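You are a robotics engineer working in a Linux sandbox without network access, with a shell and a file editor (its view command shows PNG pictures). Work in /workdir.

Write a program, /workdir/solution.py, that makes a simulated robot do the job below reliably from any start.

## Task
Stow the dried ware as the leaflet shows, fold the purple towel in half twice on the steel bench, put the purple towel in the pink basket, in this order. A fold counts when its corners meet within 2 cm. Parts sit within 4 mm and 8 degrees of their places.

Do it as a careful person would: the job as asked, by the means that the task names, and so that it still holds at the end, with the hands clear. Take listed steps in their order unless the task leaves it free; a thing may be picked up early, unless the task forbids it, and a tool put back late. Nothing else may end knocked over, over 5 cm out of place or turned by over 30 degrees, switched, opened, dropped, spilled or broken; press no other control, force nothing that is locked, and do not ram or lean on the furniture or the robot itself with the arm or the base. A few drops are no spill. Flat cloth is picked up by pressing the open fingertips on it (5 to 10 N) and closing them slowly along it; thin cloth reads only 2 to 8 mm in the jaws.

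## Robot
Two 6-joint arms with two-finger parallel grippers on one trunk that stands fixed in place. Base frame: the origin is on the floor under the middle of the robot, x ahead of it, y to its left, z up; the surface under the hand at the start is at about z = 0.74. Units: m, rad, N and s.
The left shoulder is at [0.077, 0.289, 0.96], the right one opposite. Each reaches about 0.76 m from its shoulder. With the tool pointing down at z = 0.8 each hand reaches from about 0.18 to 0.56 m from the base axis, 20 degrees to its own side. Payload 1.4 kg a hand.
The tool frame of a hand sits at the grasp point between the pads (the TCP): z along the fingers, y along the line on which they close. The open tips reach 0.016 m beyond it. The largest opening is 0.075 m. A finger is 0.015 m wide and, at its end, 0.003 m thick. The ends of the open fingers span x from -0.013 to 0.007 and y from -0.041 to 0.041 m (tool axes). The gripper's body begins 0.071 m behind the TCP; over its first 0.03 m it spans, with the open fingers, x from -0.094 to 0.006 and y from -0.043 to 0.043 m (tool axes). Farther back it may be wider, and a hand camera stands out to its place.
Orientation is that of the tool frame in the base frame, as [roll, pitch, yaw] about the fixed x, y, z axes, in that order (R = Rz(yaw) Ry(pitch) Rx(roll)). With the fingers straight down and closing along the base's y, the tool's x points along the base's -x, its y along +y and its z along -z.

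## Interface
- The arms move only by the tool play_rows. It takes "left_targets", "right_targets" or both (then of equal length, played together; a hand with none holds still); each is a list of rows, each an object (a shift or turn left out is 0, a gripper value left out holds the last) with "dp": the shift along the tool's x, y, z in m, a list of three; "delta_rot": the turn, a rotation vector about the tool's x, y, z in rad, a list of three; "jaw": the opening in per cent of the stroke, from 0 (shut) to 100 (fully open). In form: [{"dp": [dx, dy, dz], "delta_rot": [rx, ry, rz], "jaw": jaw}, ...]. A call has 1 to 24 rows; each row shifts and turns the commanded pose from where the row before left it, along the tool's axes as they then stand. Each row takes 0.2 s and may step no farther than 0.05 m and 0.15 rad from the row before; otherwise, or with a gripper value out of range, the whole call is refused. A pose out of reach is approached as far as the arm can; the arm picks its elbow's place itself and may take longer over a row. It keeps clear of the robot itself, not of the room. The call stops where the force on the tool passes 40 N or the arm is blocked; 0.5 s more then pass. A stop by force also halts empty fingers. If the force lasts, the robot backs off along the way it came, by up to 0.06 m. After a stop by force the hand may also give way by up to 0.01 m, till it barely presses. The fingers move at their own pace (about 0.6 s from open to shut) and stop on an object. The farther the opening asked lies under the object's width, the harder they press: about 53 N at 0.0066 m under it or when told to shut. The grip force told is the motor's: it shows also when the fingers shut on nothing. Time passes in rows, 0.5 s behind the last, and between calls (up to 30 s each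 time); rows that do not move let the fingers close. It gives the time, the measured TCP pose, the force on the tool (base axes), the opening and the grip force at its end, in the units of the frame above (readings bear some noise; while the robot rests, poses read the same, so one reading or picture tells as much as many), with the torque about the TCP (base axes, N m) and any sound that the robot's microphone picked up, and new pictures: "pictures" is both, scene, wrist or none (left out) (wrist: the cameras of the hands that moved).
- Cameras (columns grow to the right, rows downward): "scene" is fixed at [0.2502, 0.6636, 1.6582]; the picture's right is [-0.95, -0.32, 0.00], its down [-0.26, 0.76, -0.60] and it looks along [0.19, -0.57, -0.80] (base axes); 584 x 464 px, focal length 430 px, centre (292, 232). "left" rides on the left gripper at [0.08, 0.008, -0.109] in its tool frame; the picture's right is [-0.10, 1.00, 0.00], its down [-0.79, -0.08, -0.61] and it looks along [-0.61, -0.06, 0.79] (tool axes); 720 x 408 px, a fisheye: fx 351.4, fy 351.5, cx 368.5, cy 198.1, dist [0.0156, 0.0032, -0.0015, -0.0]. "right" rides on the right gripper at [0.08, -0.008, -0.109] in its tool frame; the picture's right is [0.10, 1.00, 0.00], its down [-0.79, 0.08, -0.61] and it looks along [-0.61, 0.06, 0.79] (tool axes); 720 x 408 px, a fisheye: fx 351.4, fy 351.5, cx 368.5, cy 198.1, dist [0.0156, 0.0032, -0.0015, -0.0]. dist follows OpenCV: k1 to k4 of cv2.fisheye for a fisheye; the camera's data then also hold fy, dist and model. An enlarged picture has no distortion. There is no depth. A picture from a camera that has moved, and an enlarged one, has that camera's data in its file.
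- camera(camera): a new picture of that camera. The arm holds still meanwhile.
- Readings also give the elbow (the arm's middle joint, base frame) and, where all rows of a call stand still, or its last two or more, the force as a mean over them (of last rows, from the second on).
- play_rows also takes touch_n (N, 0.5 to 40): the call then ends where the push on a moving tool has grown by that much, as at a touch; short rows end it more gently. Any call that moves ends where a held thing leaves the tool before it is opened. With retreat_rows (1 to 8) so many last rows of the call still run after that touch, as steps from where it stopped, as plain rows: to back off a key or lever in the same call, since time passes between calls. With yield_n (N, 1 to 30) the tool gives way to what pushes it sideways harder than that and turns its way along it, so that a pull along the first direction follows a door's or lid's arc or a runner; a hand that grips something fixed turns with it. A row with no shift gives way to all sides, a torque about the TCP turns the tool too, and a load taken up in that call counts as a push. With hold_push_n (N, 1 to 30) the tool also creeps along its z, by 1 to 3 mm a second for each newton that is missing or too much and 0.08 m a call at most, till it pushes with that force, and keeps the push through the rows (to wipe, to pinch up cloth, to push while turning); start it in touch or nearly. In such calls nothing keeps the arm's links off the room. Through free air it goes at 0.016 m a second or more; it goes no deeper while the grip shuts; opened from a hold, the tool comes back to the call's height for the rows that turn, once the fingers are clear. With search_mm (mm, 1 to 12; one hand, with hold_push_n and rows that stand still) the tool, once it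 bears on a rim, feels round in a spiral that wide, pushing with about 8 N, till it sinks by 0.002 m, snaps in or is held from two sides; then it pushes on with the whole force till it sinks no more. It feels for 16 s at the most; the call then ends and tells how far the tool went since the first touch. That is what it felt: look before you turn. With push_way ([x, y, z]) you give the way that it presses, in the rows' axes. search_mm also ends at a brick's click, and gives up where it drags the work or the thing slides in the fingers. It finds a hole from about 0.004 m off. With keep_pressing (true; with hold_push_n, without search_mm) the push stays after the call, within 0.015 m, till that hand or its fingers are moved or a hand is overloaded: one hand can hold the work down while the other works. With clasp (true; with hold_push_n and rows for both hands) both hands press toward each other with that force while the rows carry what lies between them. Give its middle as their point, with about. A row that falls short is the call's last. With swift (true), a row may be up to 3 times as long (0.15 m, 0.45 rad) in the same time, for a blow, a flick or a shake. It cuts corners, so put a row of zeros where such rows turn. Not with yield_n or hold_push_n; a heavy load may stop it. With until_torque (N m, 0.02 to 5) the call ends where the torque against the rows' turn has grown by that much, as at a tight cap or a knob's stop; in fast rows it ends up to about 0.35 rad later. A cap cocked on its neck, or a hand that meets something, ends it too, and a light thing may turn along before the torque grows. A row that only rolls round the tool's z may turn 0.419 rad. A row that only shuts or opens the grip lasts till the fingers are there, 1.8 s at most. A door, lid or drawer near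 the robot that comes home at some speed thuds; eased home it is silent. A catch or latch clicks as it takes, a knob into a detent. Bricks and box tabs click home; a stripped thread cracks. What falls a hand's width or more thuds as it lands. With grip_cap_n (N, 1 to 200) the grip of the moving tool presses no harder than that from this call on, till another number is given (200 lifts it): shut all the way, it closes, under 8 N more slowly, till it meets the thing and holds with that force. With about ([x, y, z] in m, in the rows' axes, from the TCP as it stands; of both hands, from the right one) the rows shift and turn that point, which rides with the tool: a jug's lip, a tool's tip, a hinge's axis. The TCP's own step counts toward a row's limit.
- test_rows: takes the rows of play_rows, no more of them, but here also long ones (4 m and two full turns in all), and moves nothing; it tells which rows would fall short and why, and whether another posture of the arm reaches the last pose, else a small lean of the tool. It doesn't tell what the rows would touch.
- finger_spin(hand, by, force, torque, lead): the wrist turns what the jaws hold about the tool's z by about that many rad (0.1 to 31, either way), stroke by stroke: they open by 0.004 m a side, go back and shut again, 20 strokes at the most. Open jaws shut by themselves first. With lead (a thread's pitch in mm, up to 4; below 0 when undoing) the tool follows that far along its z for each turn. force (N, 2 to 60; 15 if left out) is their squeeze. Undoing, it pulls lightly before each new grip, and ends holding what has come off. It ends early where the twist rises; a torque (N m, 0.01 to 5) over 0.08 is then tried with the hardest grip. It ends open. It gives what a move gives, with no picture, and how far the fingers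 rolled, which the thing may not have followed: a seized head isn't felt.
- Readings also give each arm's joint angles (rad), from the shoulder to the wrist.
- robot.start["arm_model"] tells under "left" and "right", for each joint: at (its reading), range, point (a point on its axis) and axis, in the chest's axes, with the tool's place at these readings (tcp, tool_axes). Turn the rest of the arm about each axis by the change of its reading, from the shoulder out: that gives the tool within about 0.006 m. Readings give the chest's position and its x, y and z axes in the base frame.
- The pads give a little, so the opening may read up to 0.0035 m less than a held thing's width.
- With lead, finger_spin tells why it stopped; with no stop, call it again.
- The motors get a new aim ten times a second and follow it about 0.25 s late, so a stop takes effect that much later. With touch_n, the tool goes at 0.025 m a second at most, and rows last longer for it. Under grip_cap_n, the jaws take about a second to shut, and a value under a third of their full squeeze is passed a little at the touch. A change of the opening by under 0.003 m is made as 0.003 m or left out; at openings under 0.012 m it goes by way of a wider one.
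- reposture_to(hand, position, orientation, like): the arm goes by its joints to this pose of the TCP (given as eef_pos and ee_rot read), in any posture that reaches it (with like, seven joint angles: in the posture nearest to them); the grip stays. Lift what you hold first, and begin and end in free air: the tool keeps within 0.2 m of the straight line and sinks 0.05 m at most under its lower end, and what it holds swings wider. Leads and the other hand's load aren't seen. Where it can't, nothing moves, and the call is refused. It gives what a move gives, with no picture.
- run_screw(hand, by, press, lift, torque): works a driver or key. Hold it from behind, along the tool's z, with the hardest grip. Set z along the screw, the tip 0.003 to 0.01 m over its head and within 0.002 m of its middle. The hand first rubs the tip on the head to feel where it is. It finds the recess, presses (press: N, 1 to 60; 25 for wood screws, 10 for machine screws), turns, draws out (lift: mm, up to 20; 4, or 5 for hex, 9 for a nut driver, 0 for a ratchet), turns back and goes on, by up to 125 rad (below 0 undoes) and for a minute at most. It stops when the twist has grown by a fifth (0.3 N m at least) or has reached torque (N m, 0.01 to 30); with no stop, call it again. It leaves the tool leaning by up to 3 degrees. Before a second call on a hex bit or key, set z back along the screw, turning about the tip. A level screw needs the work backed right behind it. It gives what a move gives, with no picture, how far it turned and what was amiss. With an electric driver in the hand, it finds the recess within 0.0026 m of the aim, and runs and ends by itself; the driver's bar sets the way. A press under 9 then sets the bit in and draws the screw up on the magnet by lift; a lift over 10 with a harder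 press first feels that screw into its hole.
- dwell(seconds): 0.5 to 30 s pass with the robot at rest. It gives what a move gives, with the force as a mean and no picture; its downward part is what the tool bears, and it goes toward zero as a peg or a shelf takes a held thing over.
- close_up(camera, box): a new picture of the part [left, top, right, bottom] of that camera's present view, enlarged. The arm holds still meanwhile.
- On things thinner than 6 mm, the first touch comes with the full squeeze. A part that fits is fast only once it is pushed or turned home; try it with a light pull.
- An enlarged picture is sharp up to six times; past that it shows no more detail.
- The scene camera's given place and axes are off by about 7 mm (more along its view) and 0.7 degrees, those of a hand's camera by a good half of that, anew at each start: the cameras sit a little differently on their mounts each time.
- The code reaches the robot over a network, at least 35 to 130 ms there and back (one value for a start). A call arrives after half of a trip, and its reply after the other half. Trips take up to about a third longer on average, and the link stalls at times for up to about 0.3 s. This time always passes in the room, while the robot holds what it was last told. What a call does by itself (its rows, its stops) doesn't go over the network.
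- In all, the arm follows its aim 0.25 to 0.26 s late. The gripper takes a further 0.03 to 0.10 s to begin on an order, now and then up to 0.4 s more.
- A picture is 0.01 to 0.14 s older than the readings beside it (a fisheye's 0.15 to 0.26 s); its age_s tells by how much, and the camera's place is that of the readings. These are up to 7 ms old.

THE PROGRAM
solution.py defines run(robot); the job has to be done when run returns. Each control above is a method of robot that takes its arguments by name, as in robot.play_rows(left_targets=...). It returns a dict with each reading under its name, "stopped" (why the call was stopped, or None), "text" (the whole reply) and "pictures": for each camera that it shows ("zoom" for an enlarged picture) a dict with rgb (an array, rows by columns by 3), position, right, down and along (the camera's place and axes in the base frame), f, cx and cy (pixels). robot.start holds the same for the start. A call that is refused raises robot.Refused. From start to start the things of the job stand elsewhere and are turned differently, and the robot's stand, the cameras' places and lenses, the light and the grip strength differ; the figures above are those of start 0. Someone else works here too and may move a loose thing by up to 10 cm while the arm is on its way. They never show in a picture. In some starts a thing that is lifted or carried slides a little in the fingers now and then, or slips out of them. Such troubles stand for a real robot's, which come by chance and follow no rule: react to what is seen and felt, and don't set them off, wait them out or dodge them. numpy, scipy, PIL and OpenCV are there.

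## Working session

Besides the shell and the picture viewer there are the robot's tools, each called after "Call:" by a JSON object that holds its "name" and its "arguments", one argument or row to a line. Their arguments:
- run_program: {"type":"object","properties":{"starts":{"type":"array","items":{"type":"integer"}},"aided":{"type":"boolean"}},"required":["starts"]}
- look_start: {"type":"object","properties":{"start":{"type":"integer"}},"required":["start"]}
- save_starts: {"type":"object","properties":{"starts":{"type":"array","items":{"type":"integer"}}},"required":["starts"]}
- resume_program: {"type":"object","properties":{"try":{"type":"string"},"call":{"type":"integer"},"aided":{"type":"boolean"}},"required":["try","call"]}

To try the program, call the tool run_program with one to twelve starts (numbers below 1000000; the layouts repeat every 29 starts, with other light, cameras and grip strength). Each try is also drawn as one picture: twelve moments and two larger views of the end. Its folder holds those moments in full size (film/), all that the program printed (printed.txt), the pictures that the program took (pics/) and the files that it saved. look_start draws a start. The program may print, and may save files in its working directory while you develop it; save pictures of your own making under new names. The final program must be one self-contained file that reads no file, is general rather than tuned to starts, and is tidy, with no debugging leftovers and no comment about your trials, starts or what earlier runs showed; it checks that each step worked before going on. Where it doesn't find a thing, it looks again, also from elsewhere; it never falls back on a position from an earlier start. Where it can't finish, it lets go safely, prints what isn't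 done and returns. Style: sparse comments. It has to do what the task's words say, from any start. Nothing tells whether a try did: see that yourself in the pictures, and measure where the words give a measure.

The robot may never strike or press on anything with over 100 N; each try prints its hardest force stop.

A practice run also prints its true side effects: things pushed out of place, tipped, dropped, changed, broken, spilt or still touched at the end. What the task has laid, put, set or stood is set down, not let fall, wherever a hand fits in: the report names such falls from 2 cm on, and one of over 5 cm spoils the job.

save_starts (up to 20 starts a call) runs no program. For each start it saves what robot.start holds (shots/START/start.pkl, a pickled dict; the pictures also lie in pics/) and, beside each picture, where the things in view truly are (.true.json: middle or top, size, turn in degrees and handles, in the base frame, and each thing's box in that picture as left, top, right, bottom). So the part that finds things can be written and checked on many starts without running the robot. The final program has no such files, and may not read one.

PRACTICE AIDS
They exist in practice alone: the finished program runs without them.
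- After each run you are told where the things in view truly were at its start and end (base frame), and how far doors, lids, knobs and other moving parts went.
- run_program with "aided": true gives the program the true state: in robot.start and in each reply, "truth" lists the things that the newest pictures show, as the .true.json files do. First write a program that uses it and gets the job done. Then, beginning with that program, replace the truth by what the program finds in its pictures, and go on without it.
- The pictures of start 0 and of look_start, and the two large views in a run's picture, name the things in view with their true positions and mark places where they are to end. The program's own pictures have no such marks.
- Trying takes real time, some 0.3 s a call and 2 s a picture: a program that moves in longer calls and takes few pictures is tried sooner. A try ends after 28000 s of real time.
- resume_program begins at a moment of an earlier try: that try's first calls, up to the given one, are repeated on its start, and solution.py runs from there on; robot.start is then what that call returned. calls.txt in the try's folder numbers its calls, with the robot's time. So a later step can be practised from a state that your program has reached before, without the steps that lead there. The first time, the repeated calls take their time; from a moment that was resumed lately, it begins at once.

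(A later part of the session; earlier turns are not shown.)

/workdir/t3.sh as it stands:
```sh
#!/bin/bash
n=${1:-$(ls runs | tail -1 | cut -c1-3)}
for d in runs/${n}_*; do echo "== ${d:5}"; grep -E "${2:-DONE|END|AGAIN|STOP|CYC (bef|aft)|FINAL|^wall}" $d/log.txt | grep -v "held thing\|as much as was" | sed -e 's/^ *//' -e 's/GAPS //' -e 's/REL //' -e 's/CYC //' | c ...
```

Call:
{"name": "run_program", "arguments": {
  "starts": [142,143,144,145,146,147,148,149,150,151,152,153],
  "aided": true
}}

```text
start 142: the program ran to its end; ended at 904 s after 526 calls; force stops 0; side effects: none; picture: runs/085_start142/film.png
truly, at the start (base frame, m): ware stand middle [0.645, -0.13, 0.881], turned -90.0 degrees; large nesting basin middle [0.472, -0.582, 0.773], turned -90.0 degrees; small nesting basin middle [0.315, -0.445, 0.77], turned -90.0 degrees; blue-rimmed rice bowl middle [0.4, 0.26, 0.771], turned -90.0 degrees; blue-rimmed rice bowl middle [0.289, 0.361, 0.771], turned -90.0 degrees; blue-rimmed rice bowl middle [0.289, 0.159, 0.771], turned -90.0 degrees; blue-rimmed rice bowl middle [0.511, 0.361, 0.771], turned -90.0 degrees; blue-rimmed rice bowl middle [0.511, 0.159, 0.771], turned -90.0 degrees; blue-rimmed rice bowl middle [0.29, -0.618, 0.771], turned -90.0 degrees; short ladle middle [0.629, -0.519, 0.753], turned -90.0 degrees; short ladle middle [0.685, -0.56, 0.753], turned 90.0 degrees; short ladle middle [0.741, -0.519, 0.753], turned -90.0 degrees; purple towel middle [0.362, -0.137, 0.755], its own corners [[0.415, -0.177, 0.741], [0.387, -0.081, 0.741], [0.278, -0.046, 0.742], [0.32, -0.294, 0.745]], 45% lying open; steel bench top [0.62, -0.33, 0.74], turned -90.0 degrees; ware basket top [0.671, 0.234, 0.744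], turned -90.0 degrees; blue draining tray middle [0.4, -0.52, 0.745], turned -90.0 degrees
truly, at the end (base frame, m): ware stand middle [0.645, -0.13, 0.881], turned -90.0 degrees; large nesting basin middle [0.645, -0.005, 0.777], turned 3.0 degrees; small nesting basin middle [0.645, -0.006, 0.778], turned 25.0 degrees; blue-rimmed rice bowl middle [0.646, -0.006, 0.792], turned -113.0 degrees; blue-rimmed rice bowl middle [0.646, -0.006, 0.82], turned 135.0 degrees; blue-rimmed rice bowl middle [0.646, -0.006, 0.811], turned 135.0 degrees; blue-rimmed rice bowl middle [0.646, -0.006, 0.801], turned -158.0 degrees; blue-rimmed rice bowl middle [0.646, -0.006, 0.782], turned -22.0 degrees; blue-rimmed rice bowl middle [0.646, -0.006, 0.831], turned 4.0 degrees; short ladle middle [0.686, -0.142, 0.895], turned 1.0 degrees; short ladle middle [0.684, -0.223, 0.895], turned -1.0 degrees; short ladle middle [0.684, -0.303, 0.895], turned -1.0 degrees; purple towel middle [0.685, 0.247, 0.755], its own corners [[0.609, 0.292, 0.749], [0.611, 0.295, 0.752], [0.62, 0.302, 0.754], [0.614, 0.295, 0.745]], 24% lying open; steel bench top [0.62, -0.33, 0.74], turned -90.0 degrees; ware basket top [0.67, 0.234, 0.744], turned -90.0 degrees; blue draining tray middle [0.4, 0.26, 0.745], turned -90.0 degrees
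Done: the ware is stowed, and the towel lies folded in the basket.

start 143: the program ran to its end; ended at 930 s after 425 calls; force stops 0; side effects: none; picture: runs/085_start143/film.png
truly, at the start (base frame, m): ware stand middle [0.645, -0.131, 0.881], turned -90.0 degrees; large nesting basin middle [0.472, -0.582, 0.773], turned -90.0 degrees; small nesting basin middle [0.315, -0.445, 0.77], turned -90.0 degrees; blue-rimmed rice bowl middle [0.4, 0.26, 0.771], turned -90.0 degrees; blue-rimmed rice bowl middle [0.289, 0.361, 0.771], turned -90.0 degrees; blue-rimmed rice bowl middle [0.289, 0.159, 0.771], turned -90.0 degrees; blue-rimmed rice bowl middle [0.511, 0.361, 0.771], turned -90.0 degrees; blue-rimmed rice bowl middle [0.511, 0.159, 0.771], turned -90.0 degrees; blue-rimmed rice bowl middle [0.29, -0.618, 0.771], turned -90.0 degrees; short ladle middle [0.639, -0.522, 0.753], turned -92.0 degrees; short ladle middle [0.694, -0.565, 0.753], turned 88.0 degrees; short ladle middle [0.751, -0.526, 0.753], turned -92.0 degrees; purple towel middle [0.362, -0.138, 0.755], its own corners [[0.415, -0.178, 0.741], [0.387, -0.082, 0.741], [0.278, -0.046, 0.742], [0.32, -0.294, 0.745]], 45% lying open; steel bench top [0.62, -0.33, 0.74], turned -90.0 degrees; ware basket top [0.683, 0.217, 0.744], turned -85.0 degrees; blue draining tray middle [0.4, 0.26, 0.745], turned -90.0 degrees
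truly, at the end (base frame, m): ware stand middle [0.676, -0.109, 0.887], turned -88.0 degrees; large nesting basin middle [0.666, 0.015, 0.783], turned 1.0 degrees; small nesting basin middle [0.667, 0.014, 0.783], turned 23.0 degrees; blue-rimmed rice bowl middle [0.669, 0.014, 0.797], turned -107.0 degrees; blue-rimmed rice bowl middle [0.671, 0.014, 0.826], turned 139.0 degrees; blue-rimmed rice bowl middle [0.67, 0.014, 0.817], turned 139.0 degrees; blue-rimmed rice bowl middle [0.67, 0.014, 0.808], turned -154.0 degrees; blue-rimmed rice bowl middle [0.668, 0.014, 0.788], turned -17.0 degrees; blue-rimmed rice bowl middle [0.672, 0.014, 0.836], turned 71.0 degrees; short ladle middle [0.728, -0.119, 0.898], turned 42.0 degrees; short ladle middle [0.694, -0.565, 0.753], turned 88.0 degrees; short ladle middle [0.751, -0.526, 0.753], turned -92.0 degrees; purple towel middle [0.362, -0.138, 0.755], its own corners [[0.415, -0.178, 0.741], [0.387, -0.082, 0.741], [0.278, -0.046, 0.742], [0.32, -0.294, 0.745]], 45% lying open; steel bench top [0.62, -0.33, 0.74], turned -90.0 degrees; ware basket top [0.684, 0.219, 0.744], turned -85.0 degrees; blue draining tray middle [0.4, 0.265, 0.745], turned -89.0 degrees
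Stopped, because no ladle was found within reach. Not done: hanging the ladles; folding the towel and putting it in the basket.

start 144: the program ran to its end; ended at 1081 s after 621 calls; force stops 0; side effects: none; picture: runs/085_start144/film.png
truly, at the start (base frame, m): ware stand middle [0.645, -0.08, 0.881], turned -90.0 degrees; large nesting basin middle [0.472, -0.532, 0.773], turned -90.0 degrees; small nesting basin middle [0.315, -0.395, 0.77], turned -90.0 degrees; blue-rimmed rice bowl middle [0.4, 0.31, 0.771], turned -90.0 degrees; blue-rimmed rice bowl middle [0.289, 0.411, 0.771], turned -90.0 degrees; blue-rimmed rice bowl middle [0.289, 0.209, 0.771], turned -90.0 degrees; blue-rimmed rice bowl middle [0.511, 0.411, 0.771], turned -90.0 degrees; blue-rimmed rice bowl middle [0.511, 0.209, 0.771], turned -90.0 degrees; blue-rimmed rice bowl middle [0.29, -0.568, 0.771], turned -90.0 degrees; short ladle middle [0.635, -0.469, 0.753], turned -89.0 degrees; short ladle middle [0.691, -0.509, 0.753], turned 91.0 degrees; short ladle middle [0.747, -0.468, 0.753], turned -89.0 degrees; purple towel middle [0.362, -0.087, 0.755], its own corners [[0.415, -0.127, 0.741], [0.387, -0.031, 0.741], [0.278, 0.004, 0.742], [0.32, -0.244, 0.745]], 45% lying open; steel bench top [0.62, -0.28, 0.74], turned -90.0 degrees; ware basket top [0.671, 0.284, 0.744], turned -90.0 degrees; blue draining tray middle [0.4, 0.31, 0.745], turned -90.0 degrees
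truly, at the end (base frame, m): ware stand middle [0.645, -0.08, 0.881], turned -90.0 degrees; large nesting basin middle [0.644, 0.044, 0.777], turned 33.0 degrees; small nesting basin middle [0.646, 0.039, 0.779], turned 25.0 degrees; blue-rimmed rice bowl middle [0.644, 0.046, 0.793], turned -108.0 degrees; blue-rimmed rice bowl middle [0.643, 0.047, 0.823], turned 164.0 degrees; blue-rimmed rice bowl middle [0.643, 0.046, 0.813], turned 52.0 degrees; blue-rimmed rice bowl middle [0.643, 0.046, 0.803], turned -132.0 degrees; blue-rimmed rice bowl middle [0.644, 0.046, 0.783], turned -18.0 degrees; blue-rimmed rice bowl middle [0.643, 0.047, 0.832], turned 74.0 degrees; short ladle middle [0.686, -0.093, 0.895], turned 1.0 degrees; short ladle middle [0.685, -0.172, 0.895], turned 3.0 degrees; short ladle middle [0.684, -0.252, 0.895], turned 1.0 degrees; purple towel middle [0.683, 0.296, 0.754], its own corners [[0.615, 0.349, 0.748], [0.614, 0.348, 0.753], [0.616, 0.352, 0.757], [0.622, 0.35, 0.745]], 25% lying open; steel bench top [0.62, -0.28, 0.74], turned -90.0 degrees; ware basket top [0.671, 0.284, 0.744], turned -90.0 degrees; blue draining tray middle [0.4, 0.304, 0.745], turned -90.0 degrees
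Done: the ware is stowed, and the towel lies folded in the basket.

start 145: the program ran to its end; ended at 998 s after 585 calls; force stops 0; side effects: none; picture: runs/085_start145/film.png
truly, at the start (base frame, m): ware stand middle [0.595, -0.131, 0.881], turned -90.0 degrees; large nesting basin middle [0.422, -0.582, 0.773], turned -90.0 degrees; small nesting basin middle [0.265, -0.445, 0.77], turned -90.0 degrees; blue-rimmed rice bowl middle [0.35, 0.26, 0.771], turned -90.0 degrees; blue-rimmed rice bowl middle [0.239, 0.361, 0.771], turned -90.0 degrees; blue-rimmed rice bowl middle [0.239, 0.159, 0.771], turned -90.0 degrees; blue-rimmed rice bowl middle [0.461, 0.361, 0.771], turned -90.0 degrees; blue-rimmed rice bowl middle [0.461, 0.159, 0.771], turned -90.0 degrees; blue-rimmed rice bowl middle [0.24, -0.618, 0.771], turned -90.0 degrees; short ladle middle [0.579, -0.52, 0.753], turned -90.0 degrees; short ladle middle [0.635, -0.56, 0.753], turned 90.0 degrees; short ladle middle [0.691, -0.52, 0.753], turned -90.0 degrees; purple towel middle [0.312, -0.138, 0.755], its own corners [[0.365, -0.178, 0.741], [0.337, -0.082, 0.741], [0.228, -0.046, 0.742], [0.27, -0.294, 0.745]], 45% lying open; steel bench top [0.57, -0.33, 0.74], turned -90.0 degrees; ware basket top [0.621, 0.234, 0.744], turned -90.0 degrees; blue draining tray middle [0.35, -0.52, 0.745], turned -90.0 degrees
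truly, at the end (base frame, m): ware stand middle [0.595, -0.131, 0.881], turned -90.0 degrees; large nesting basin middle [0.594, -0.005, 0.777], turned 24.0 degrees; small nesting basin middle [0.594, -0.006, 0.778], turned 28.0 degrees; blue-rimmed rice bowl middle [0.596, -0.005, 0.792], turned 159.0 degrees; blue-rimmed rice bowl middle [0.596, -0.005, 0.821], turned 113.0 degrees; blue-rimmed rice bowl middle [0.596, -0.005, 0.811], turned 46.0 degrees; blue-rimmed rice bowl middle [0.596, -0.005, 0.802], turned -134.0 degrees; blue-rimmed rice bowl middle [0.596, -0.005, 0.783], turned -21.0 degrees; blue-rimmed rice bowl middle [0.596, -0.005, 0.83], turned 92.0 degrees; short ladle middle [0.636, -0.143, 0.895], turned 4.0 degrees; short ladle middle [0.634, -0.223, 0.895], turned 1.0 degrees; short ladle middle [0.636, -0.303, 0.895], turned 8.0 degrees; purple towel middle [0.634, 0.246, 0.754], its own corners [[0.562, 0.295, 0.748], [0.564, 0.297, 0.75], [0.568, 0.301, 0.757], [0.571, 0.297, 0.745]], 25% lying open; steel bench top [0.57, -0.33, 0.74], turned -90.0 degrees; ware basket top [0.621, 0.234, 0.744], turned -90.0 degrees; blue draining tray middle [0.351, 0.256, 0.745], turned -90.0 degrees
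Done: the ware is stowed, and the towel lies folded in the basket.

start 146: the program ran to its end; ended at 947 s after 543 calls; force stops 0; side effects: none; picture: runs/085_start146/film.png
truly, at the start (base frame, m): ware stand middle [0.645, -0.08, 0.881], turned -90.0 degrees; large nesting basin middle [0.472, -0.532, 0.773], turned -90.0 degrees; small nesting basin middle [0.315, -0.395, 0.77], turned -90.0 degrees; blue-rimmed rice bowl middle [0.4, 0.31, 0.771], turned -90.0 degrees; blue-rimmed rice bowl middle [0.289, 0.411, 0.771], turned -90.0 degrees; blue-rimmed rice bowl middle [0.289, 0.209, 0.771], turned -90.0 degrees; blue-rimmed rice bowl middle [0.511, 0.411, 0.771], turned -90.0 degrees; blue-rimmed rice bowl middle [0.511, 0.209, 0.771], turned -90.0 degrees; blue-rimmed rice bowl middle [0.29, -0.568, 0.771], turned -90.0 degrees; short ladle middle [0.629, -0.469, 0.753], turned -90.0 degrees; short ladle middle [0.685, -0.51, 0.753], turned 90.0 degrees; short ladle middle [0.741, -0.469, 0.753], turned -90.0 degrees; purple towel middle [0.362, -0.087, 0.755], its own corners [[0.415, -0.127, 0.741], [0.387, -0.031, 0.741], [0.278, 0.004, 0.742], [0.32, -0.244, 0.745]], 45% lying open; steel bench top [0.62, -0.28, 0.74], turned -90.0 degrees; ware basket top [0.685, 0.273, 0.744], turned -93.0 degrees; blue draining tray middle [0.4, -0.47, 0.745], turned -90.0 degrees
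truly, at the end (base frame, m): ware stand middle [0.645, -0.08, 0.881], turned -90.0 degrees; large nesting basin middle [0.645, 0.044, 0.777], turned -2.0 degrees; small nesting basin middle [0.644, 0.045, 0.778], turned 47.0 degrees; blue-rimmed rice bowl middle [0.645, 0.043, 0.792], turned 156.0 degrees; blue-rimmed rice bowl middle [0.645, 0.043, 0.82], turned 156.0 degrees; blue-rimmed rice bowl middle [0.645, 0.043, 0.811], turned 43.0 degrees; blue-rimmed rice bowl middle [0.645, 0.043, 0.801], turned -137.0 degrees; blue-rimmed rice bowl middle [0.645, 0.043, 0.783], turned -24.0 degrees; blue-rimmed rice bowl middle [0.645, 0.043, 0.83], turned 88.0 degrees; short ladle middle [0.686, -0.093, 0.895], turned 5.0 degrees; short ladle middle [0.685, -0.173, 0.895], turned 1.0 degrees; short ladle middle [0.686, -0.252, 0.895], turned 4.0 degrees; purple towel middle [0.694, 0.284, 0.759], its own corners [[0.623, 0.334, 0.749], [0.622, 0.332, 0.753], [0.629, 0.341, 0.755], [0.628, 0.335, 0.745]], 23% lying open; steel bench top [0.62, -0.28, 0.74], turned -90.0 degrees; ware basket top [0.681, 0.273, 0.744], turned -93.0 degrees; blue draining tray middle [0.401, 0.303, 0.745], turned -90.0 degrees
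Done: the ware is stowed, and the towel lies folded in the basket.

start 147: the program ran to its end; ended at 997 s after 560 calls; force stops 0; side effects: none; picture: runs/085_start147/film.png
truly, at the start (base frame, m): ware stand middle [0.595, -0.08, 0.881], turned -90.0 degrees; large nesting basin middle [0.422, -0.532, 0.773], turned -90.0 degrees; small nesting basin middle [0.265, -0.395, 0.77], turned -90.0 degrees; blue-rimmed rice bowl middle [0.35, 0.31, 0.771], turned -90.0 degrees; blue-rimmed rice bowl middle [0.239, 0.411, 0.771], turned -90.0 degrees; blue-rimmed rice bowl middle [0.239, 0.209, 0.771], turned -90.0 degrees; blue-rimmed rice bowl middle [0.461, 0.411, 0.771], turned -90.0 degrees; blue-rimmed rice bowl middle [0.461, 0.209, 0.771], turned -90.0 degrees; blue-rimmed rice bowl middle [0.24, -0.568, 0.771], turned -90.0 degrees; short ladle middle [0.593, -0.46, 0.753], turned -91.0 degrees; short ladle middle [0.649, -0.502, 0.753], turned 89.0 degrees; short ladle middle [0.705, -0.462, 0.753], turned -91.0 degrees; purple towel middle [0.312, -0.087, 0.755], its own corners [[0.365, -0.127, 0.741], [0.337, -0.032, 0.741], [0.228, 0.004, 0.742], [0.27, -0.244, 0.745]], 45% lying open; steel bench top [0.57, -0.28, 0.74], turned -90.0 degrees; ware basket top [0.621, 0.284, 0.744], turned -90.0 degrees; blue draining tray middle [0.35, -0.47, 0.745], turned -90.0 degrees
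truly, at the end (base frame, m): ware stand middle [0.595, -0.08, 0.881], turned -90.0 degrees; large nesting basin middle [0.594, 0.044, 0.777], turned 5.0 degrees; small nesting basin middle [0.595, 0.044, 0.778], turned 28.0 degrees; blue-rimmed rice bowl middle [0.596, 0.045, 0.792], turned -178.0 degrees; blue-rimmed rice bowl middle [0.596, 0.045, 0.825], turned 136.0 degrees; blue-rimmed rice bowl middle [0.596, 0.045, 0.814], turned 27.0 degrees; blue-rimmed rice bowl middle [0.596, 0.045, 0.802], turned -135.0 degrees; blue-rimmed rice bowl middle [0.596, 0.045, 0.783], turned -43.0 degrees; blue-rimmed rice bowl middle [0.596, 0.045, 0.834], turned -45.0 degrees; short ladle middle [0.634, -0.092, 0.895], turned 1.0 degrees; short ladle middle [0.635, -0.173, 0.895], turned -1.0 degrees; short ladle middle [0.636, -0.253, 0.895], turned 0.0 degrees; purple towel middle [0.637, 0.302, 0.756], its own corners [[0.564, 0.336, 0.749], [0.564, 0.342, 0.75], [0.566, 0.348, 0.763], [0.574, 0.339, 0.745]], 24% lying open; steel bench top [0.57, -0.28, 0.74], turned -90.0 degrees; ware basket top [0.621, 0.284, 0.744], turned -90.0 degrees; blue draining tray middle [0.351, 0.302, 0.745], turned -90.0 degrees
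Done: the ware is stowed, and the towel lies folded in the basket.

start 148: the program ran to its end; ended at 1002 s after 559 calls; force stops 0; side effects: none; picture: runs/085_start148/film.png
truly, at the start (base frame, m): ware stand middle [0.645, -0.08, 0.881], turned -90.0 degrees; large nesting basin middle [0.472, -0.532, 0.773], turned -90.0 degrees; small nesting basin middle [0.315, -0.395, 0.77], turned -90.0 degrees; blue-rimmed rice bowl middle [0.4, 0.31, 0.771], turned -90.0 degrees; blue-rimmed rice bowl middle [0.289, 0.411, 0.771], turned -90.0 degrees; blue-rimmed rice bowl middle [0.289, 0.209, 0.771], turned -90.0 degrees; blue-rimmed rice bowl middle [0.511, 0.411, 0.771], turned -90.0 degrees; blue-rimmed rice bowl middle [0.511, 0.209, 0.771], turned -90.0 degrees; blue-rimmed rice bowl middle [0.29, -0.568, 0.771], turned -90.0 degrees; short ladle middle [0.634, -0.463, 0.753], turned -91.0 degrees; short ladle middle [0.689, -0.505, 0.753], turned 89.0 degrees; short ladle middle [0.746, -0.465, 0.753], turned -91.0 degrees; purple towel middle [0.362, -0.087, 0.755], its own corners [[0.415, -0.127, 0.741], [0.387, -0.031, 0.741], [0.278, 0.004, 0.742], [0.32, -0.244, 0.745]], 45% lying open; steel bench top [0.62, -0.28, 0.74], turned -90.0 degrees; ware basket top [0.671, 0.284, 0.744], turned -90.0 degrees; blue draining tray middle [0.4, -0.47, 0.745], turned -90.0 degrees
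truly, at the end (base frame, m): ware stand middle [0.645, -0.08, 0.881], turned -90.0 degrees; large nesting basin middle [0.644, 0.044, 0.777], turned 23.0 degrees; small nesting basin middle [0.645, 0.043, 0.778], turned 23.0 degrees; blue-rimmed rice bowl middle [0.643, 0.045, 0.792], turned -110.0 degrees; blue-rimmed rice bowl middle [0.643, 0.045, 0.82], turned 160.0 degrees; blue-rimmed rice bowl middle [0.643, 0.045, 0.811], turned 48.0 degrees; blue-rimmed rice bowl middle [0.643, 0.045, 0.801], turned -133.0 degrees; blue-rimmed rice bowl middle [0.643, 0.045, 0.782], turned -21.0 degrees; blue-rimmed rice bowl middle [0.643, 0.045, 0.83], turned 71.0 degrees; short ladle middle [0.686, -0.093, 0.895], turned -4.0 degrees; short ladle middle [0.685, -0.173, 0.895], turned -3.0 degrees; short ladle middle [0.685, -0.252, 0.895], turned -1.0 degrees; purple towel middle [0.681, 0.291, 0.755], its own corners [[0.606, 0.348, 0.746], [0.614, 0.349, 0.753], [0.615, 0.348, 0.759], [0.62, 0.351, 0.745]], 26% lying open; steel bench top [0.62, -0.28, 0.74], turned -90.0 degrees; ware basket top [0.671, 0.284, 0.744], turned -90.0 degrees; blue draining tray middle [0.4, 0.3, 0.745], turned -89.0 degrees
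Done: the ware is stowed, and the towel lies folded in the basket.

start 149: the program ran to its end; ended at 1025 s after 554 calls; force stops 0; side effects: none; picture: runs/085_start149/film.png
truly, at the start (base frame, m): ware stand middle [0.595, -0.181, 0.881], turned -90.0 degrees; large nesting basin middle [0.422, -0.632, 0.773], turned -90.0 degrees; small nesting basin middle [0.265, -0.495, 0.77], turned -90.0 degrees; blue-rimmed rice bowl middle [0.35, 0.21, 0.771], turned -90.0 degrees; blue-rimmed rice bowl middle [0.239, 0.311, 0.771], turned -90.0 degrees; blue-rimmed rice bowl middle [0.239, 0.109, 0.771], turned -90.0 degrees; blue-rimmed rice bowl middle [0.461, 0.311, 0.771], turned -90.0 degrees; blue-rimmed rice bowl middle [0.461, 0.109, 0.771], turned -90.0 degrees; blue-rimmed rice bowl middle [0.24, -0.668, 0.771], turned -90.0 degrees; short ladle middle [0.579, -0.57, 0.753], turned -90.0 degrees; short ladle middle [0.635, -0.61, 0.753], turned 90.0 degrees; short ladle middle [0.691, -0.57, 0.753], turned -90.0 degrees; purple towel middle [0.312, -0.188, 0.755], its own corners [[0.365, -0.228, 0.741], [0.337, -0.132, 0.741], [0.228, -0.096, 0.742], [0.27, -0.344, 0.745]], 45% lying open; steel bench top [0.57, -0.38, 0.74], turned -90.0 degrees; ware basket top [0.642, 0.174, 0.744], turned -92.0 degrees; blue draining tray middle [0.35, -0.57, 0.745], turned -90.0 degrees
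truly, at the end (base frame, m): ware stand middle [0.595, -0.18, 0.881], turned -90.0 degrees; large nesting basin middle [0.594, -0.056, 0.777], turned 1.0 degrees; small nesting basin middle [0.596, -0.057, 0.778], turned 24.0 degrees; blue-rimmed rice bowl middle [0.593, -0.056, 0.792], turned 154.0 degrees; blue-rimmed rice bowl middle [0.594, -0.056, 0.821], turned 89.0 degrees; blue-rimmed rice bowl middle [0.594, -0.056, 0.812], turned 67.0 degrees; blue-rimmed rice bowl middle [0.593, -0.056, 0.802], turned -158.0 degrees; blue-rimmed rice bowl middle [0.593, -0.056, 0.782], turned -25.0 degrees; blue-rimmed rice bowl middle [0.594, -0.056, 0.831], turned 67.0 degrees; short ladle middle [0.636, -0.193, 0.895], turned 5.0 degrees; short ladle middle [0.636, -0.273, 0.895], turned 0.0 degrees; short ladle middle [0.635, -0.354, 0.895], turned 0.0 degrees; purple towel middle [0.649, 0.188, 0.754], its own corners [[0.58, 0.241, 0.748], [0.581, 0.246, 0.751], [0.586, 0.248, 0.756], [0.591, 0.244, 0.745]], 25% lying open; steel bench top [0.57, -0.38, 0.74], turned -90.0 degrees; ware basket top [0.639, 0.175, 0.744], turned -92.0 degrees; blue draining tray middle [0.35, 0.21, 0.745], turned -90.0 degrees
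Done: the ware is stowed, and the towel lies folded in the basket.

start 150: the program ran to its end; ended at 1066 s after 620 calls; force stops 0; side effects: none; picture: runs/085_start150/film.png
truly, at the start (base frame, m): ware stand middle [0.595, -0.181, 0.881], turned -90.0 degrees; large nesting basin middle [0.422, -0.632, 0.773], turned -90.0 degrees; small nesting basin middle [0.265, -0.495, 0.77], turned -90.0 degrees; blue-rimmed rice bowl middle [0.35, 0.21, 0.771], turned -90.0 degrees; blue-rimmed rice bowl middle [0.239, 0.311, 0.771], turned -90.0 degrees; blue-rimmed rice bowl middle [0.239, 0.109, 0.771], turned -90.0 degrees; blue-rimmed rice bowl middle [0.461, 0.311, 0.771], turned -90.0 degrees; blue-rimmed rice bowl middle [0.461, 0.109, 0.771], turned -90.0 degrees; blue-rimmed rice bowl middle [0.24, -0.668, 0.771], turned -90.0 degrees; short ladle middle [0.579, -0.57, 0.753], turned -90.0 degrees; short ladle middle [0.635, -0.61, 0.753], turned 90.0 degrees; short ladle middle [0.691, -0.57, 0.753], turned -90.0 degrees; purple towel middle [0.312, -0.188, 0.755], its own corners [[0.365, -0.228, 0.741], [0.337, -0.132, 0.741], [0.228, -0.096, 0.742], [0.27, -0.344, 0.745]], 45% lying open; steel bench top [0.57, -0.38, 0.74], turned -90.0 degrees; ware basket top [0.624, 0.164, 0.744], turned -90.0 degrees; blue draining tray middle [0.35, -0.57, 0.745], turned -90.0 degrees
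truly, at the end (base frame, m): ware stand middle [0.595, -0.181, 0.881], turned -90.0 degrees; large nesting basin middle [0.594, -0.056, 0.777], turned 1.0 degrees; small nesting basin middle [0.593, -0.057, 0.778], turned 23.0 degrees; blue-rimmed rice bowl middle [0.596, -0.055, 0.792], turned 158.0 degrees; blue-rimmed rice bowl middle [0.596, -0.055, 0.82], turned 113.0 degrees; blue-rimmed rice bowl middle [0.596, -0.055, 0.811], turned 45.0 degrees; blue-rimmed rice bowl middle [0.596, -0.055, 0.801], turned -157.0 degrees; blue-rimmed rice bowl middle [0.595, -0.055, 0.782], turned -22.0 degrees; blue-rimmed rice bowl middle [0.596, -0.055, 0.83], turned 68.0 degrees; short ladle middle [0.635, -0.193, 0.895], turned 2.0 degrees; short ladle middle [0.635, -0.274, 0.895], turned -4.0 degrees; short ladle middle [0.634, -0.353, 0.895], turned 3.0 degrees; purple towel middle [0.637, 0.173, 0.759], its own corners [[0.559, 0.22, 0.745], [0.565, 0.22, 0.75], [0.567, 0.22, 0.759], [0.572, 0.212, 0.746]], 22% lying open; steel bench top [0.57, -0.38, 0.74], turned -90.0 degrees; ware basket top [0.621, 0.165, 0.744], turned -90.0 degrees; blue draining tray middle [0.351, 0.202, 0.745], turned -90.0 degrees
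Done: the ware is stowed, and the towel lies folded in the basket.

start 151: the program ran to its end; ended at 1102 s after 620 calls; force stops 0; side effects: none; picture: runs/085_start151/film.png
truly, at the start (base frame, m): ware stand middle [0.645, -0.03, 0.881], turned -90.0 degrees; large nesting basin middle [0.472, -0.482, 0.773], turned -90.0 degrees; small nesting basin middle [0.315, -0.345, 0.77], turned -90.0 degrees; blue-rimmed rice bowl middle [0.4, 0.36, 0.771], turned -90.0 degrees; blue-rimmed rice bowl middle [0.289, 0.461, 0.771], turned -90.0 degrees; blue-rimmed rice bowl middle [0.289, 0.259, 0.771], turned -90.0 degrees; blue-rimmed rice bowl middle [0.511, 0.461, 0.771], turned -90.0 degrees; blue-rimmed rice bowl middle [0.511, 0.259, 0.771], turned -90.0 degrees; blue-rimmed rice bowl middle [0.29, -0.518, 0.771], turned -90.0 degrees; short ladle middle [0.648, -0.424, 0.753], turned -86.0 degrees; short ladle middle [0.706, -0.461, 0.753], turned 94.0 degrees; short ladle middle [0.76, -0.417, 0.753], turned -86.0 degrees; purple towel middle [0.362, -0.037, 0.755], its own corners [[0.415, -0.077, 0.741], [0.387, 0.019, 0.741], [0.278, 0.054, 0.742], [0.32, -0.194, 0.745]], 45% lying open; steel bench top [0.62, -0.23, 0.74], turned -90.0 degrees; ware basket top [0.688, 0.322, 0.744], turned -91.0 degrees; blue draining tray middle [0.4, 0.36, 0.745], turned -90.0 degrees
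truly, at the end (base frame, m): ware stand middle [0.645, -0.03, 0.881], turned -90.0 degrees; large nesting basin middle [0.645, 0.094, 0.777], turned 2.0 degrees; small nesting basin middle [0.647, 0.096, 0.778], turned 46.0 degrees; blue-rimmed rice bowl middle [0.642, 0.095, 0.792], turned -109.0 degrees; blue-rimmed rice bowl middle [0.643, 0.094, 0.82], turned 162.0 degrees; blue-rimmed rice bowl middle [0.643, 0.095, 0.811], turned 49.0 degrees; blue-rimmed rice bowl middle [0.642, 0.095, 0.802], turned -131.0 degrees; blue-rimmed rice bowl middle [0.642, 0.095, 0.783], turned -42.0 degrees; blue-rimmed rice bowl middle [0.643, 0.094, 0.83], turned 72.0 degrees; short ladle middle [0.685, -0.043, 0.895], turned -2.0 degrees; short ladle middle [0.685, -0.123, 0.895], turned 2.0 degrees; short ladle middle [0.686, -0.203, 0.895], turned 2.0 degrees; purple towel middle [0.697, 0.333, 0.756], its own corners [[0.626, 0.374, 0.748], [0.627, 0.384, 0.748], [0.629, 0.388, 0.752], [0.634, 0.374, 0.745]], 24% lying open; steel bench top [0.62, -0.23, 0.74], turned -90.0 degrees; ware basket top [0.685, 0.322, 0.744], turned -91.0 degrees; blue draining tray middle [0.401, 0.352, 0.745], turned -90.0 degrees
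Done: the ware is stowed, and the towel lies folded in the basket.

start 152: the program ran to its end; ended at 1240 s after 500 calls; force stops 0; side effects: none; picture: runs/085_start152/film.png
truly, at the start (base frame, m): ware stand middle [0.595, -0.181, 0.881], turned -90.0 degrees; large nesting basin middle [0.422, -0.632, 0.773], turned -90.0 degrees; small nesting basin middle [0.265, -0.495, 0.77], turned -90.0 degrees; blue-rimmed rice bowl middle [0.35, 0.21, 0.771], turned -90.0 degrees; blue-rimmed rice bowl middle [0.239, 0.311, 0.771], turned -90.0 degrees; blue-rimmed rice bowl middle [0.239, 0.109, 0.771], turned -90.0 degrees; blue-rimmed rice bowl middle [0.461, 0.311, 0.771], turned -90.0 degrees; blue-rimmed rice bowl middle [0.461, 0.109, 0.771], turned -90.0 degrees; blue-rimmed rice bowl middle [0.24, -0.668, 0.771], turned -90.0 degrees; short ladle middle [0.579, -0.57, 0.753], turned -90.0 degrees; short ladle middle [0.635, -0.61, 0.753], turned 90.0 degrees; short ladle middle [0.691, -0.57, 0.753], turned -90.0 degrees; purple towel middle [0.312, -0.188, 0.755], its own corners [[0.365, -0.228, 0.741], [0.337, -0.132, 0.741], [0.228, -0.096, 0.742], [0.27, -0.344, 0.745]], 45% lying open; steel bench top [0.57, -0.38, 0.74], turned -90.0 degrees; ware basket top [0.621, 0.184, 0.744], turned -90.0 degrees; blue draining tray middle [0.35, -0.57, 0.745], turned -90.0 degrees
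truly, at the end (base frame, m): ware stand middle [0.62, -0.127, 0.881], turned -87.0 degrees; large nesting basin middle [0.615, -0.002, 0.777], turned 3.0 degrees; small nesting basin middle [0.614, -0.002, 0.778], turned 26.0 degrees; blue-rimmed rice bowl middle [0.617, -0.005, 0.792], turned 160.0 degrees; blue-rimmed rice bowl middle [0.617, -0.005, 0.82], turned 115.0 degrees; blue-rimmed rice bowl middle [0.617, -0.005, 0.811], turned 47.0 degrees; blue-rimmed rice bowl middle [0.617, -0.005, 0.801], turned -155.0 degrees; blue-rimmed rice bowl middle [0.617, -0.005, 0.782], turned -20.0 degrees; blue-rimmed rice bowl middle [0.617, -0.005, 0.83], turned 70.0 degrees; short ladle middle [0.658, -0.137, 0.896], turned 4.0 degrees; short ladle middle [0.397, -0.563, 0.759], turned 28.0 degrees; short ladle middle [0.663, -0.217, 0.895], turned 32.0 degrees; purple towel middle [0.312, -0.188, 0.755], its own corners [[0.365, -0.228, 0.741], [0.337, -0.132, 0.741], [0.228, -0.096, 0.742], [0.27, -0.344, 0.745]], 45% lying open; steel bench top [0.57, -0.38, 0.74], turned -90.0 degrees; ware basket top [0.635, 0.203, 0.744], turned -92.0 degrees; blue draining tray middle [0.343, 0.247, 0.745], turned -83.0 degrees
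Stopped, because no ladle was found within reach. Not done: hanging the ladles; folding the towel and putting it in the basket.

start 153: the program ran to its end; ended at 1047 s after 599 calls; force stops 0; side effects: none; picture: runs/085_start153/film.png
truly, at the start (base frame, m): ware stand middle [0.595, -0.08, 0.881], turned -90.0 degrees; large nesting basin middle [0.422, -0.532, 0.773], turned -90.0 degrees; small nesting basin middle [0.265, -0.395, 0.77], turned -90.0 degrees; blue-rimmed rice bowl middle [0.35, 0.31, 0.771], turned -90.0 degrees; blue-rimmed rice bowl middle [0.239, 0.411, 0.771], turned -90.0 degrees; blue-rimmed rice bowl middle [0.239, 0.209, 0.771], turned -90.0 degrees; blue-rimmed rice bowl middle [0.461, 0.411, 0.771], turned -90.0 degrees; blue-rimmed rice bowl middle [0.461, 0.209, 0.771], turned -90.0 degrees; blue-rimmed rice bowl middle [0.24, -0.568, 0.771], turned -90.0 degrees; short ladle middle [0.579, -0.47, 0.753], turned -90.0 degrees; short ladle middle [0.635, -0.51, 0.753], turned 90.0 degrees; short ladle middle [0.691, -0.469, 0.753], turned -90.0 degrees; purple towel middle [0.312, -0.087, 0.755], its own corners [[0.365, -0.127, 0.741], [0.337, -0.032, 0.741], [0.228, 0.004, 0.742], [0.27, -0.244, 0.745]], 45% lying open; steel bench top [0.57, -0.28, 0.74], turned -90.0 degrees; ware basket top [0.621, 0.284, 0.744], turned -90.0 degrees; blue draining tray middle [0.35, -0.47, 0.745], turned -90.0 degrees
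truly, at the end (base frame, m): ware stand middle [0.595, -0.08, 0.881], turned -90.0 degrees; large nesting basin middle [0.594, 0.044, 0.777], turned 22.0 degrees; small nesting basin middle [0.594, 0.046, 0.778], turned 25.0 degrees; blue-rimmed rice bowl middle [0.595, 0.043, 0.792], turned 180.0 degrees; blue-rimmed rice bowl middle [0.595, 0.043, 0.821], turned 156.0 degrees; blue-rimmed rice bowl middle [0.595, 0.043, 0.811], turned 46.0 degrees; blue-rimmed rice bowl middle [0.595, 0.043, 0.801], turned -112.0 degrees; blue-rimmed rice bowl middle [0.595, 0.043, 0.783], turned -45.0 degrees; blue-rimmed rice bowl middle [0.595, 0.043, 0.831], turned -44.0 degrees; short ladle middle [0.634, -0.093, 0.895], turned 2.0 degrees; short ladle middle [0.636, -0.172, 0.895], turned 5.0 degrees; short ladle middle [0.636, -0.253, 0.895], turned 2.0 degrees; purple towel middle [0.636, 0.301, 0.758], its own corners [[0.562, 0.341, 0.748], [0.562, 0.345, 0.75], [0.565, 0.346, 0.756], [0.573, 0.343, 0.745]], 23% lying open; steel bench top [0.57, -0.28, 0.74], turned -90.0 degrees; ware basket top [0.621, 0.284, 0.744], turned -90.0 degrees; blue draining tray middle [0.351, 0.302, 0.745], turned -90.0 degrees
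Done: the ware is stowed, and the towel lies folded in the basket.
```

```bash
cd /workdir && ./t3.sh 085
```

```text
== 085_start142
DONE1 L(0 0 8|0,3) S(0 -1 12|0,2) B(1 -1 16|0,0) B(1 -1 26|0,-0) B(1 -1 35|0,-0) B(1 -1 45|0,0) B(1 -1 53|0,0) B(1 -1 64|0,4) 379.8 wall 619
DONE2 (41 -137 155|1,73) (39 -218 155|-1,73) (39 -298 155|-1,73) 683.0 wall 1159
before B(-2 4 5) C(4 -3 9) D(3 -4 -5) top 38 MAX 14
after  B(3 -2 3) C(10 -11 5) D(3 -5 -4) top 34 MAX 16
FINAL [0.1417 0.1351] [0.0825 0.0786]
DONE3 (41 -137 155|1,73) (39 -218 155|-1,73) (39 -298 155|-1,73) 900.4 wall 1606
wall 1608 cpu 150
== 085_start143
DONE1 L(-1 -1 8|0,-1) S(-1 -2 12|0,-2) B(0 -2 16|0,4) B(0 -2 26|0,4) B(0 -2 36|0,2) B(0 -2 46|0,1) B(0 -2 54|0,1) B(0 -2 64|0,2) 491.3 wall 723
AGAIN it is not in the hand
AGAIN out of reach
END 2 GiveUp('no ladle was found within reach') 918.2
wall 1602 cpu 313
== 085_start144
AGAIN it is not in the hand
AGAIN out of reach
DONE1 L(-1 -1 8|0,10) S(1 -6 13|1,2) B(-2 0 17|1,4) B(-2 0 27|1,4) B(-2 0 37|1,3) B(-2 1 46|1,7) B(-2 1 56|1,6) B(-2 1 65|1,6) 562.0 wall 863
DONE2 (41 -138 155|1,73) (40 -217 155|3,73) (39 -297 155|1,72) 863.7 wall 1400
before B(-4 3 5) C(0 1 9) D(-2 -6 -6) top 35 MAX 17
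after  B(-1 1 5) C(3 -1 9) D(1 -7 -3) top 32 MAX 14
FINAL [0.1489 0.1361] [0.077  0.0763]
DONE3 (41 -138 155|1,73) (40 -217 155|3,73) (39 -297 155|1,72) 1077.2 wall 1852
wall 1855 cpu 189
== 085_start145
DONE1 L(-2 1 8|0,2) S(-1 -1 12|0,6) B(0 1 17|0,2) B(0 1 26|0,2) B(0 1 36|0,2) B(1 1 45|0,1) B(1 1 54|0,0) B(1 1 64|0,2) 454.2 wall 710
DONE2 (41 -137 155|4,73) (39 -217 155|1,73) (41 -297 155|8,73) 772.2 wall 1310
before B(-1 0 3) C(1 -6 12) D(1 -10 -4) top 33 MAX 16
after  B(2 -2 2) C(6 -6 9) D(2 -9 -3) top 37 MAX 13
FINAL [0.1482 0.1392] [0.0767 0.078 ]
DONE3 (41 -137 155|4,73) (39 -217 155|1,73) (41 -297 155|8,73) 995.3 wall 1805
wall 1808 cpu 167
== 085_start146
DONE1 L(0 -1 8|0,-2) S(-1 0 12|0,2) B(0 -2 17|0,-2) B(0 -2 26|0,-2) B(0 -2 35|0,-2) B(0 -2 45|0,-2) B(0 -2 53|0,-2) B(0 -2 63|0,-2) 438.1 wall 653
DONE2 (41 -138 155|5,73) (40 -218 155|1,73) (41 -297 155|4,73) 746.0 wall 1192
before B(-6 2 5) C(4 -4 9) D(3 -6 -5) top 38 MAX 16
after  B(-2 1 4) C(7 -6 6) D(1 -5 -4) top 40 MAX 12
FINAL [0.1498 0.132 ] [0.0876 0.0754]
DONE3 (41 -138 155|5,73) (40 -218 155|1,73) (41 -297 155|4,73) 943.1 wall 1604
wall 1607 cpu 156
== 085_start147
DONE1 L(-2 -1 8|1,6) S(-1 -1 12|0,6) B(0 0 17|0,2) B(0 0 26|0,2) B(0 0 36|1,0) B(1 0 47|1,4) B(1 0 58|0,1) B(1 0 67|0,0) 411.5 wall 650
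DONE2 (39 -137 155|1,73) (40 -218 155|-1,73) (41 -298 155|0,73) 714.1 wall 1203
before B(4 -1 4) C(5 -8 15) D(2 -10 -6) top 36 MAX 21
after  B(6 0 1) C(12 -2 14) D(3 -10 -4) top 38 MAX 22
FINAL [0.1499 0.1393] [0.0819 0.087 ]
DONE3 (39 -137 155|1,73) (40 -218 155|-1,73) (41 -298 155|0,73) 993.4 wall 1791
wall 1794 cpu 159
== 085_start148
DONE1 L(-1 -1 8|0,0) S(0 -2 12|0,0) B(-2 -1 17|0,2) B(-2 -1 26|0,2) B(-2 -1 35|0,3) B(-2 -1 45|0,3) B(-2 -1 53|0,4) B(-2 -1 63|0,4) 431.0 wall 686
DONE2 (41 -138 155|-4,73) (40 -218 155|-3,73) (39 -297 155|-1,72) 821.9 wall 1383
before B(-1 -3 3) C(-2 -5 12) D(4 -15 -4) top 36 MAX 20
after  B(1 -8 7) C(0 -9 13) D(3 -14 -1) top 30 MAX 16
FINAL [0.1499 0.1372] [0.077  0.0723]
DONE3 (41 -138 155|-4,73) (40 -218 155|-3,73) (40 -297 155|-1,73) 997.9 wall 1804
wall 1807 cpu 183
== 085_start149
DONE1 L(-1 -1 8|0,1) S(0 -2 12|0,2) B(-2 -1 16|0,-2) B(-2 -1 26|0,-4) B(-2 -1 36|0,-0) B(-2 -1 46|0,-0) B(-1 -1 54|0,-1) B(-2 -1 64|0,-0) 447.4 wall 675
DONE2 (41 -138 155|5,73) (41 -218 155|0,73) (40 -299 155|0,72) 752.5 wall 1195
before B(4 2 4) C(6 -4 12) D(0 -11 -4) top 35 MAX 18
after  B(5 -1 3) C(7 -6 8) D(3 -11 -3) top 30 MAX 13
FINAL [0.1482 0.1427] [0.0744 0.0877]
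DONE3 (41 -138 155|5,73) (41 -218 155|0,73) (40 -299 155|0,72) 1021.9 wall 1715
wall 1717 cpu 159
== 085_start150
DONE1 L(-1 -1 8|0,1) S(-2 -3 12|0,0) B(0 -1 17|0,0) B(0 -1 26|0,0) B(0 -1 36|0,0) B(0 0 45|0,0) B(0 0 53|0,0) B(0 0 63|0,0) 432.1 wall 647
DONE2 (40 -138 155|2,73) (40 -218 155|-4,73) (39 -298 155|3,73) 793.3 wall 1260
AGAIN too much cloth is in the fingers
AGAIN too much cloth is in the fingers
before B(-6 -3 3) C(-7 -6 8) D(-10 -12 -5) top 39 MAX 16
after  B(0 -6 5) C(0 -8 14) D(-8 -13 1) top 41 MAX 16
FINAL [0.1419 0.1375] [0.0838 0.0707]
DONE3 (40 -137 155|2,73) (40 -218 155|-4,73) (39 -297 155|3,73) 1063.1 wall 1829
wall 1831 cpu 167
== 085_start151
AGAIN it is not in the hand
DONE1 L(0 -1 8|0,2) S(2 1 12|1,1) B(-2 0 17|1,3) B(-2 0 26|1,4) B(-2 0 36|1,4) B(-2 0 45|1,4) B(-2 0 54|1,4) B(-2 0 63|1,4) 561.6 wall 846
DONE2 (40 -138 155|-2,73) (40 -218 155|2,73) (41 -298 155|2,73) 904.7 wall 1438
before B(7 -1 2) C(9 -4 6) D(-2 -6 -5) top 36 MAX 16
after  B(10 -1 0) C(14 -3 4) D(0 -8 -3) top 35 MAX 16
FINAL [0.1412 0.137 ] [0.0742 0.0772]
DONE3 (40 -138 155|-2,73) (40 -218 155|2,73) (41 -298 155|2,73) 1098.6 wall 1866
wall 1868 cpu 178
== 085_start152
DONE1 L(0 -1 8|0,0) S(-2 1 12|0,0) B(0 -2 17|0,-0) B(0 -2 26|0,0) B(0 -2 36|0,0) B(0 -2 45|0,0) B(0 -2 54|0,0) B(0 -2 63|0,0) 420.5 wall 635
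AGAIN it is not where it was
AGAIN it is not where it was
AGAIN it is not where it was
AGAIN it is not where it was
AGAIN it is not where it was
END 2 GiveUp('no ladle was found within reach') 1233.5
wall 2016 cpu 522
== 085_start153
DONE1 L(-2 0 8|0,-0) S(-1 1 12|0,2) B(0 -1 17|0,0) B(0 -1 26|0,0) B(0 -2 36|0,0) B(0 -1 45|0,1) B(0 -2 54|0,-2) B(0 -1 65|0,1) 463.4 wall 720
DONE2 (39 -138 155|2,73) (41 -217 155|5,73) (40 -298 155|2,72) 754.0 wall 1266
AGAIN too much cloth is in the fingers
before B(1 0 3) C(-2 -2 11) D(2 -13 -5) top 40 MAX 20
after  B(4 -0 2) C(5 -3 8) D(2 -11 -3) top 37 MAX 14
FINAL [0.1446 0.1365] [0.0802 0.0838]
DONE3 (39 -138 155|2,73) (41 -217 155|5,73) (41 -298 155|2,73) 1043.9 wall 1895
wall 1897 cpu 167
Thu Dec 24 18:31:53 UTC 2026
```

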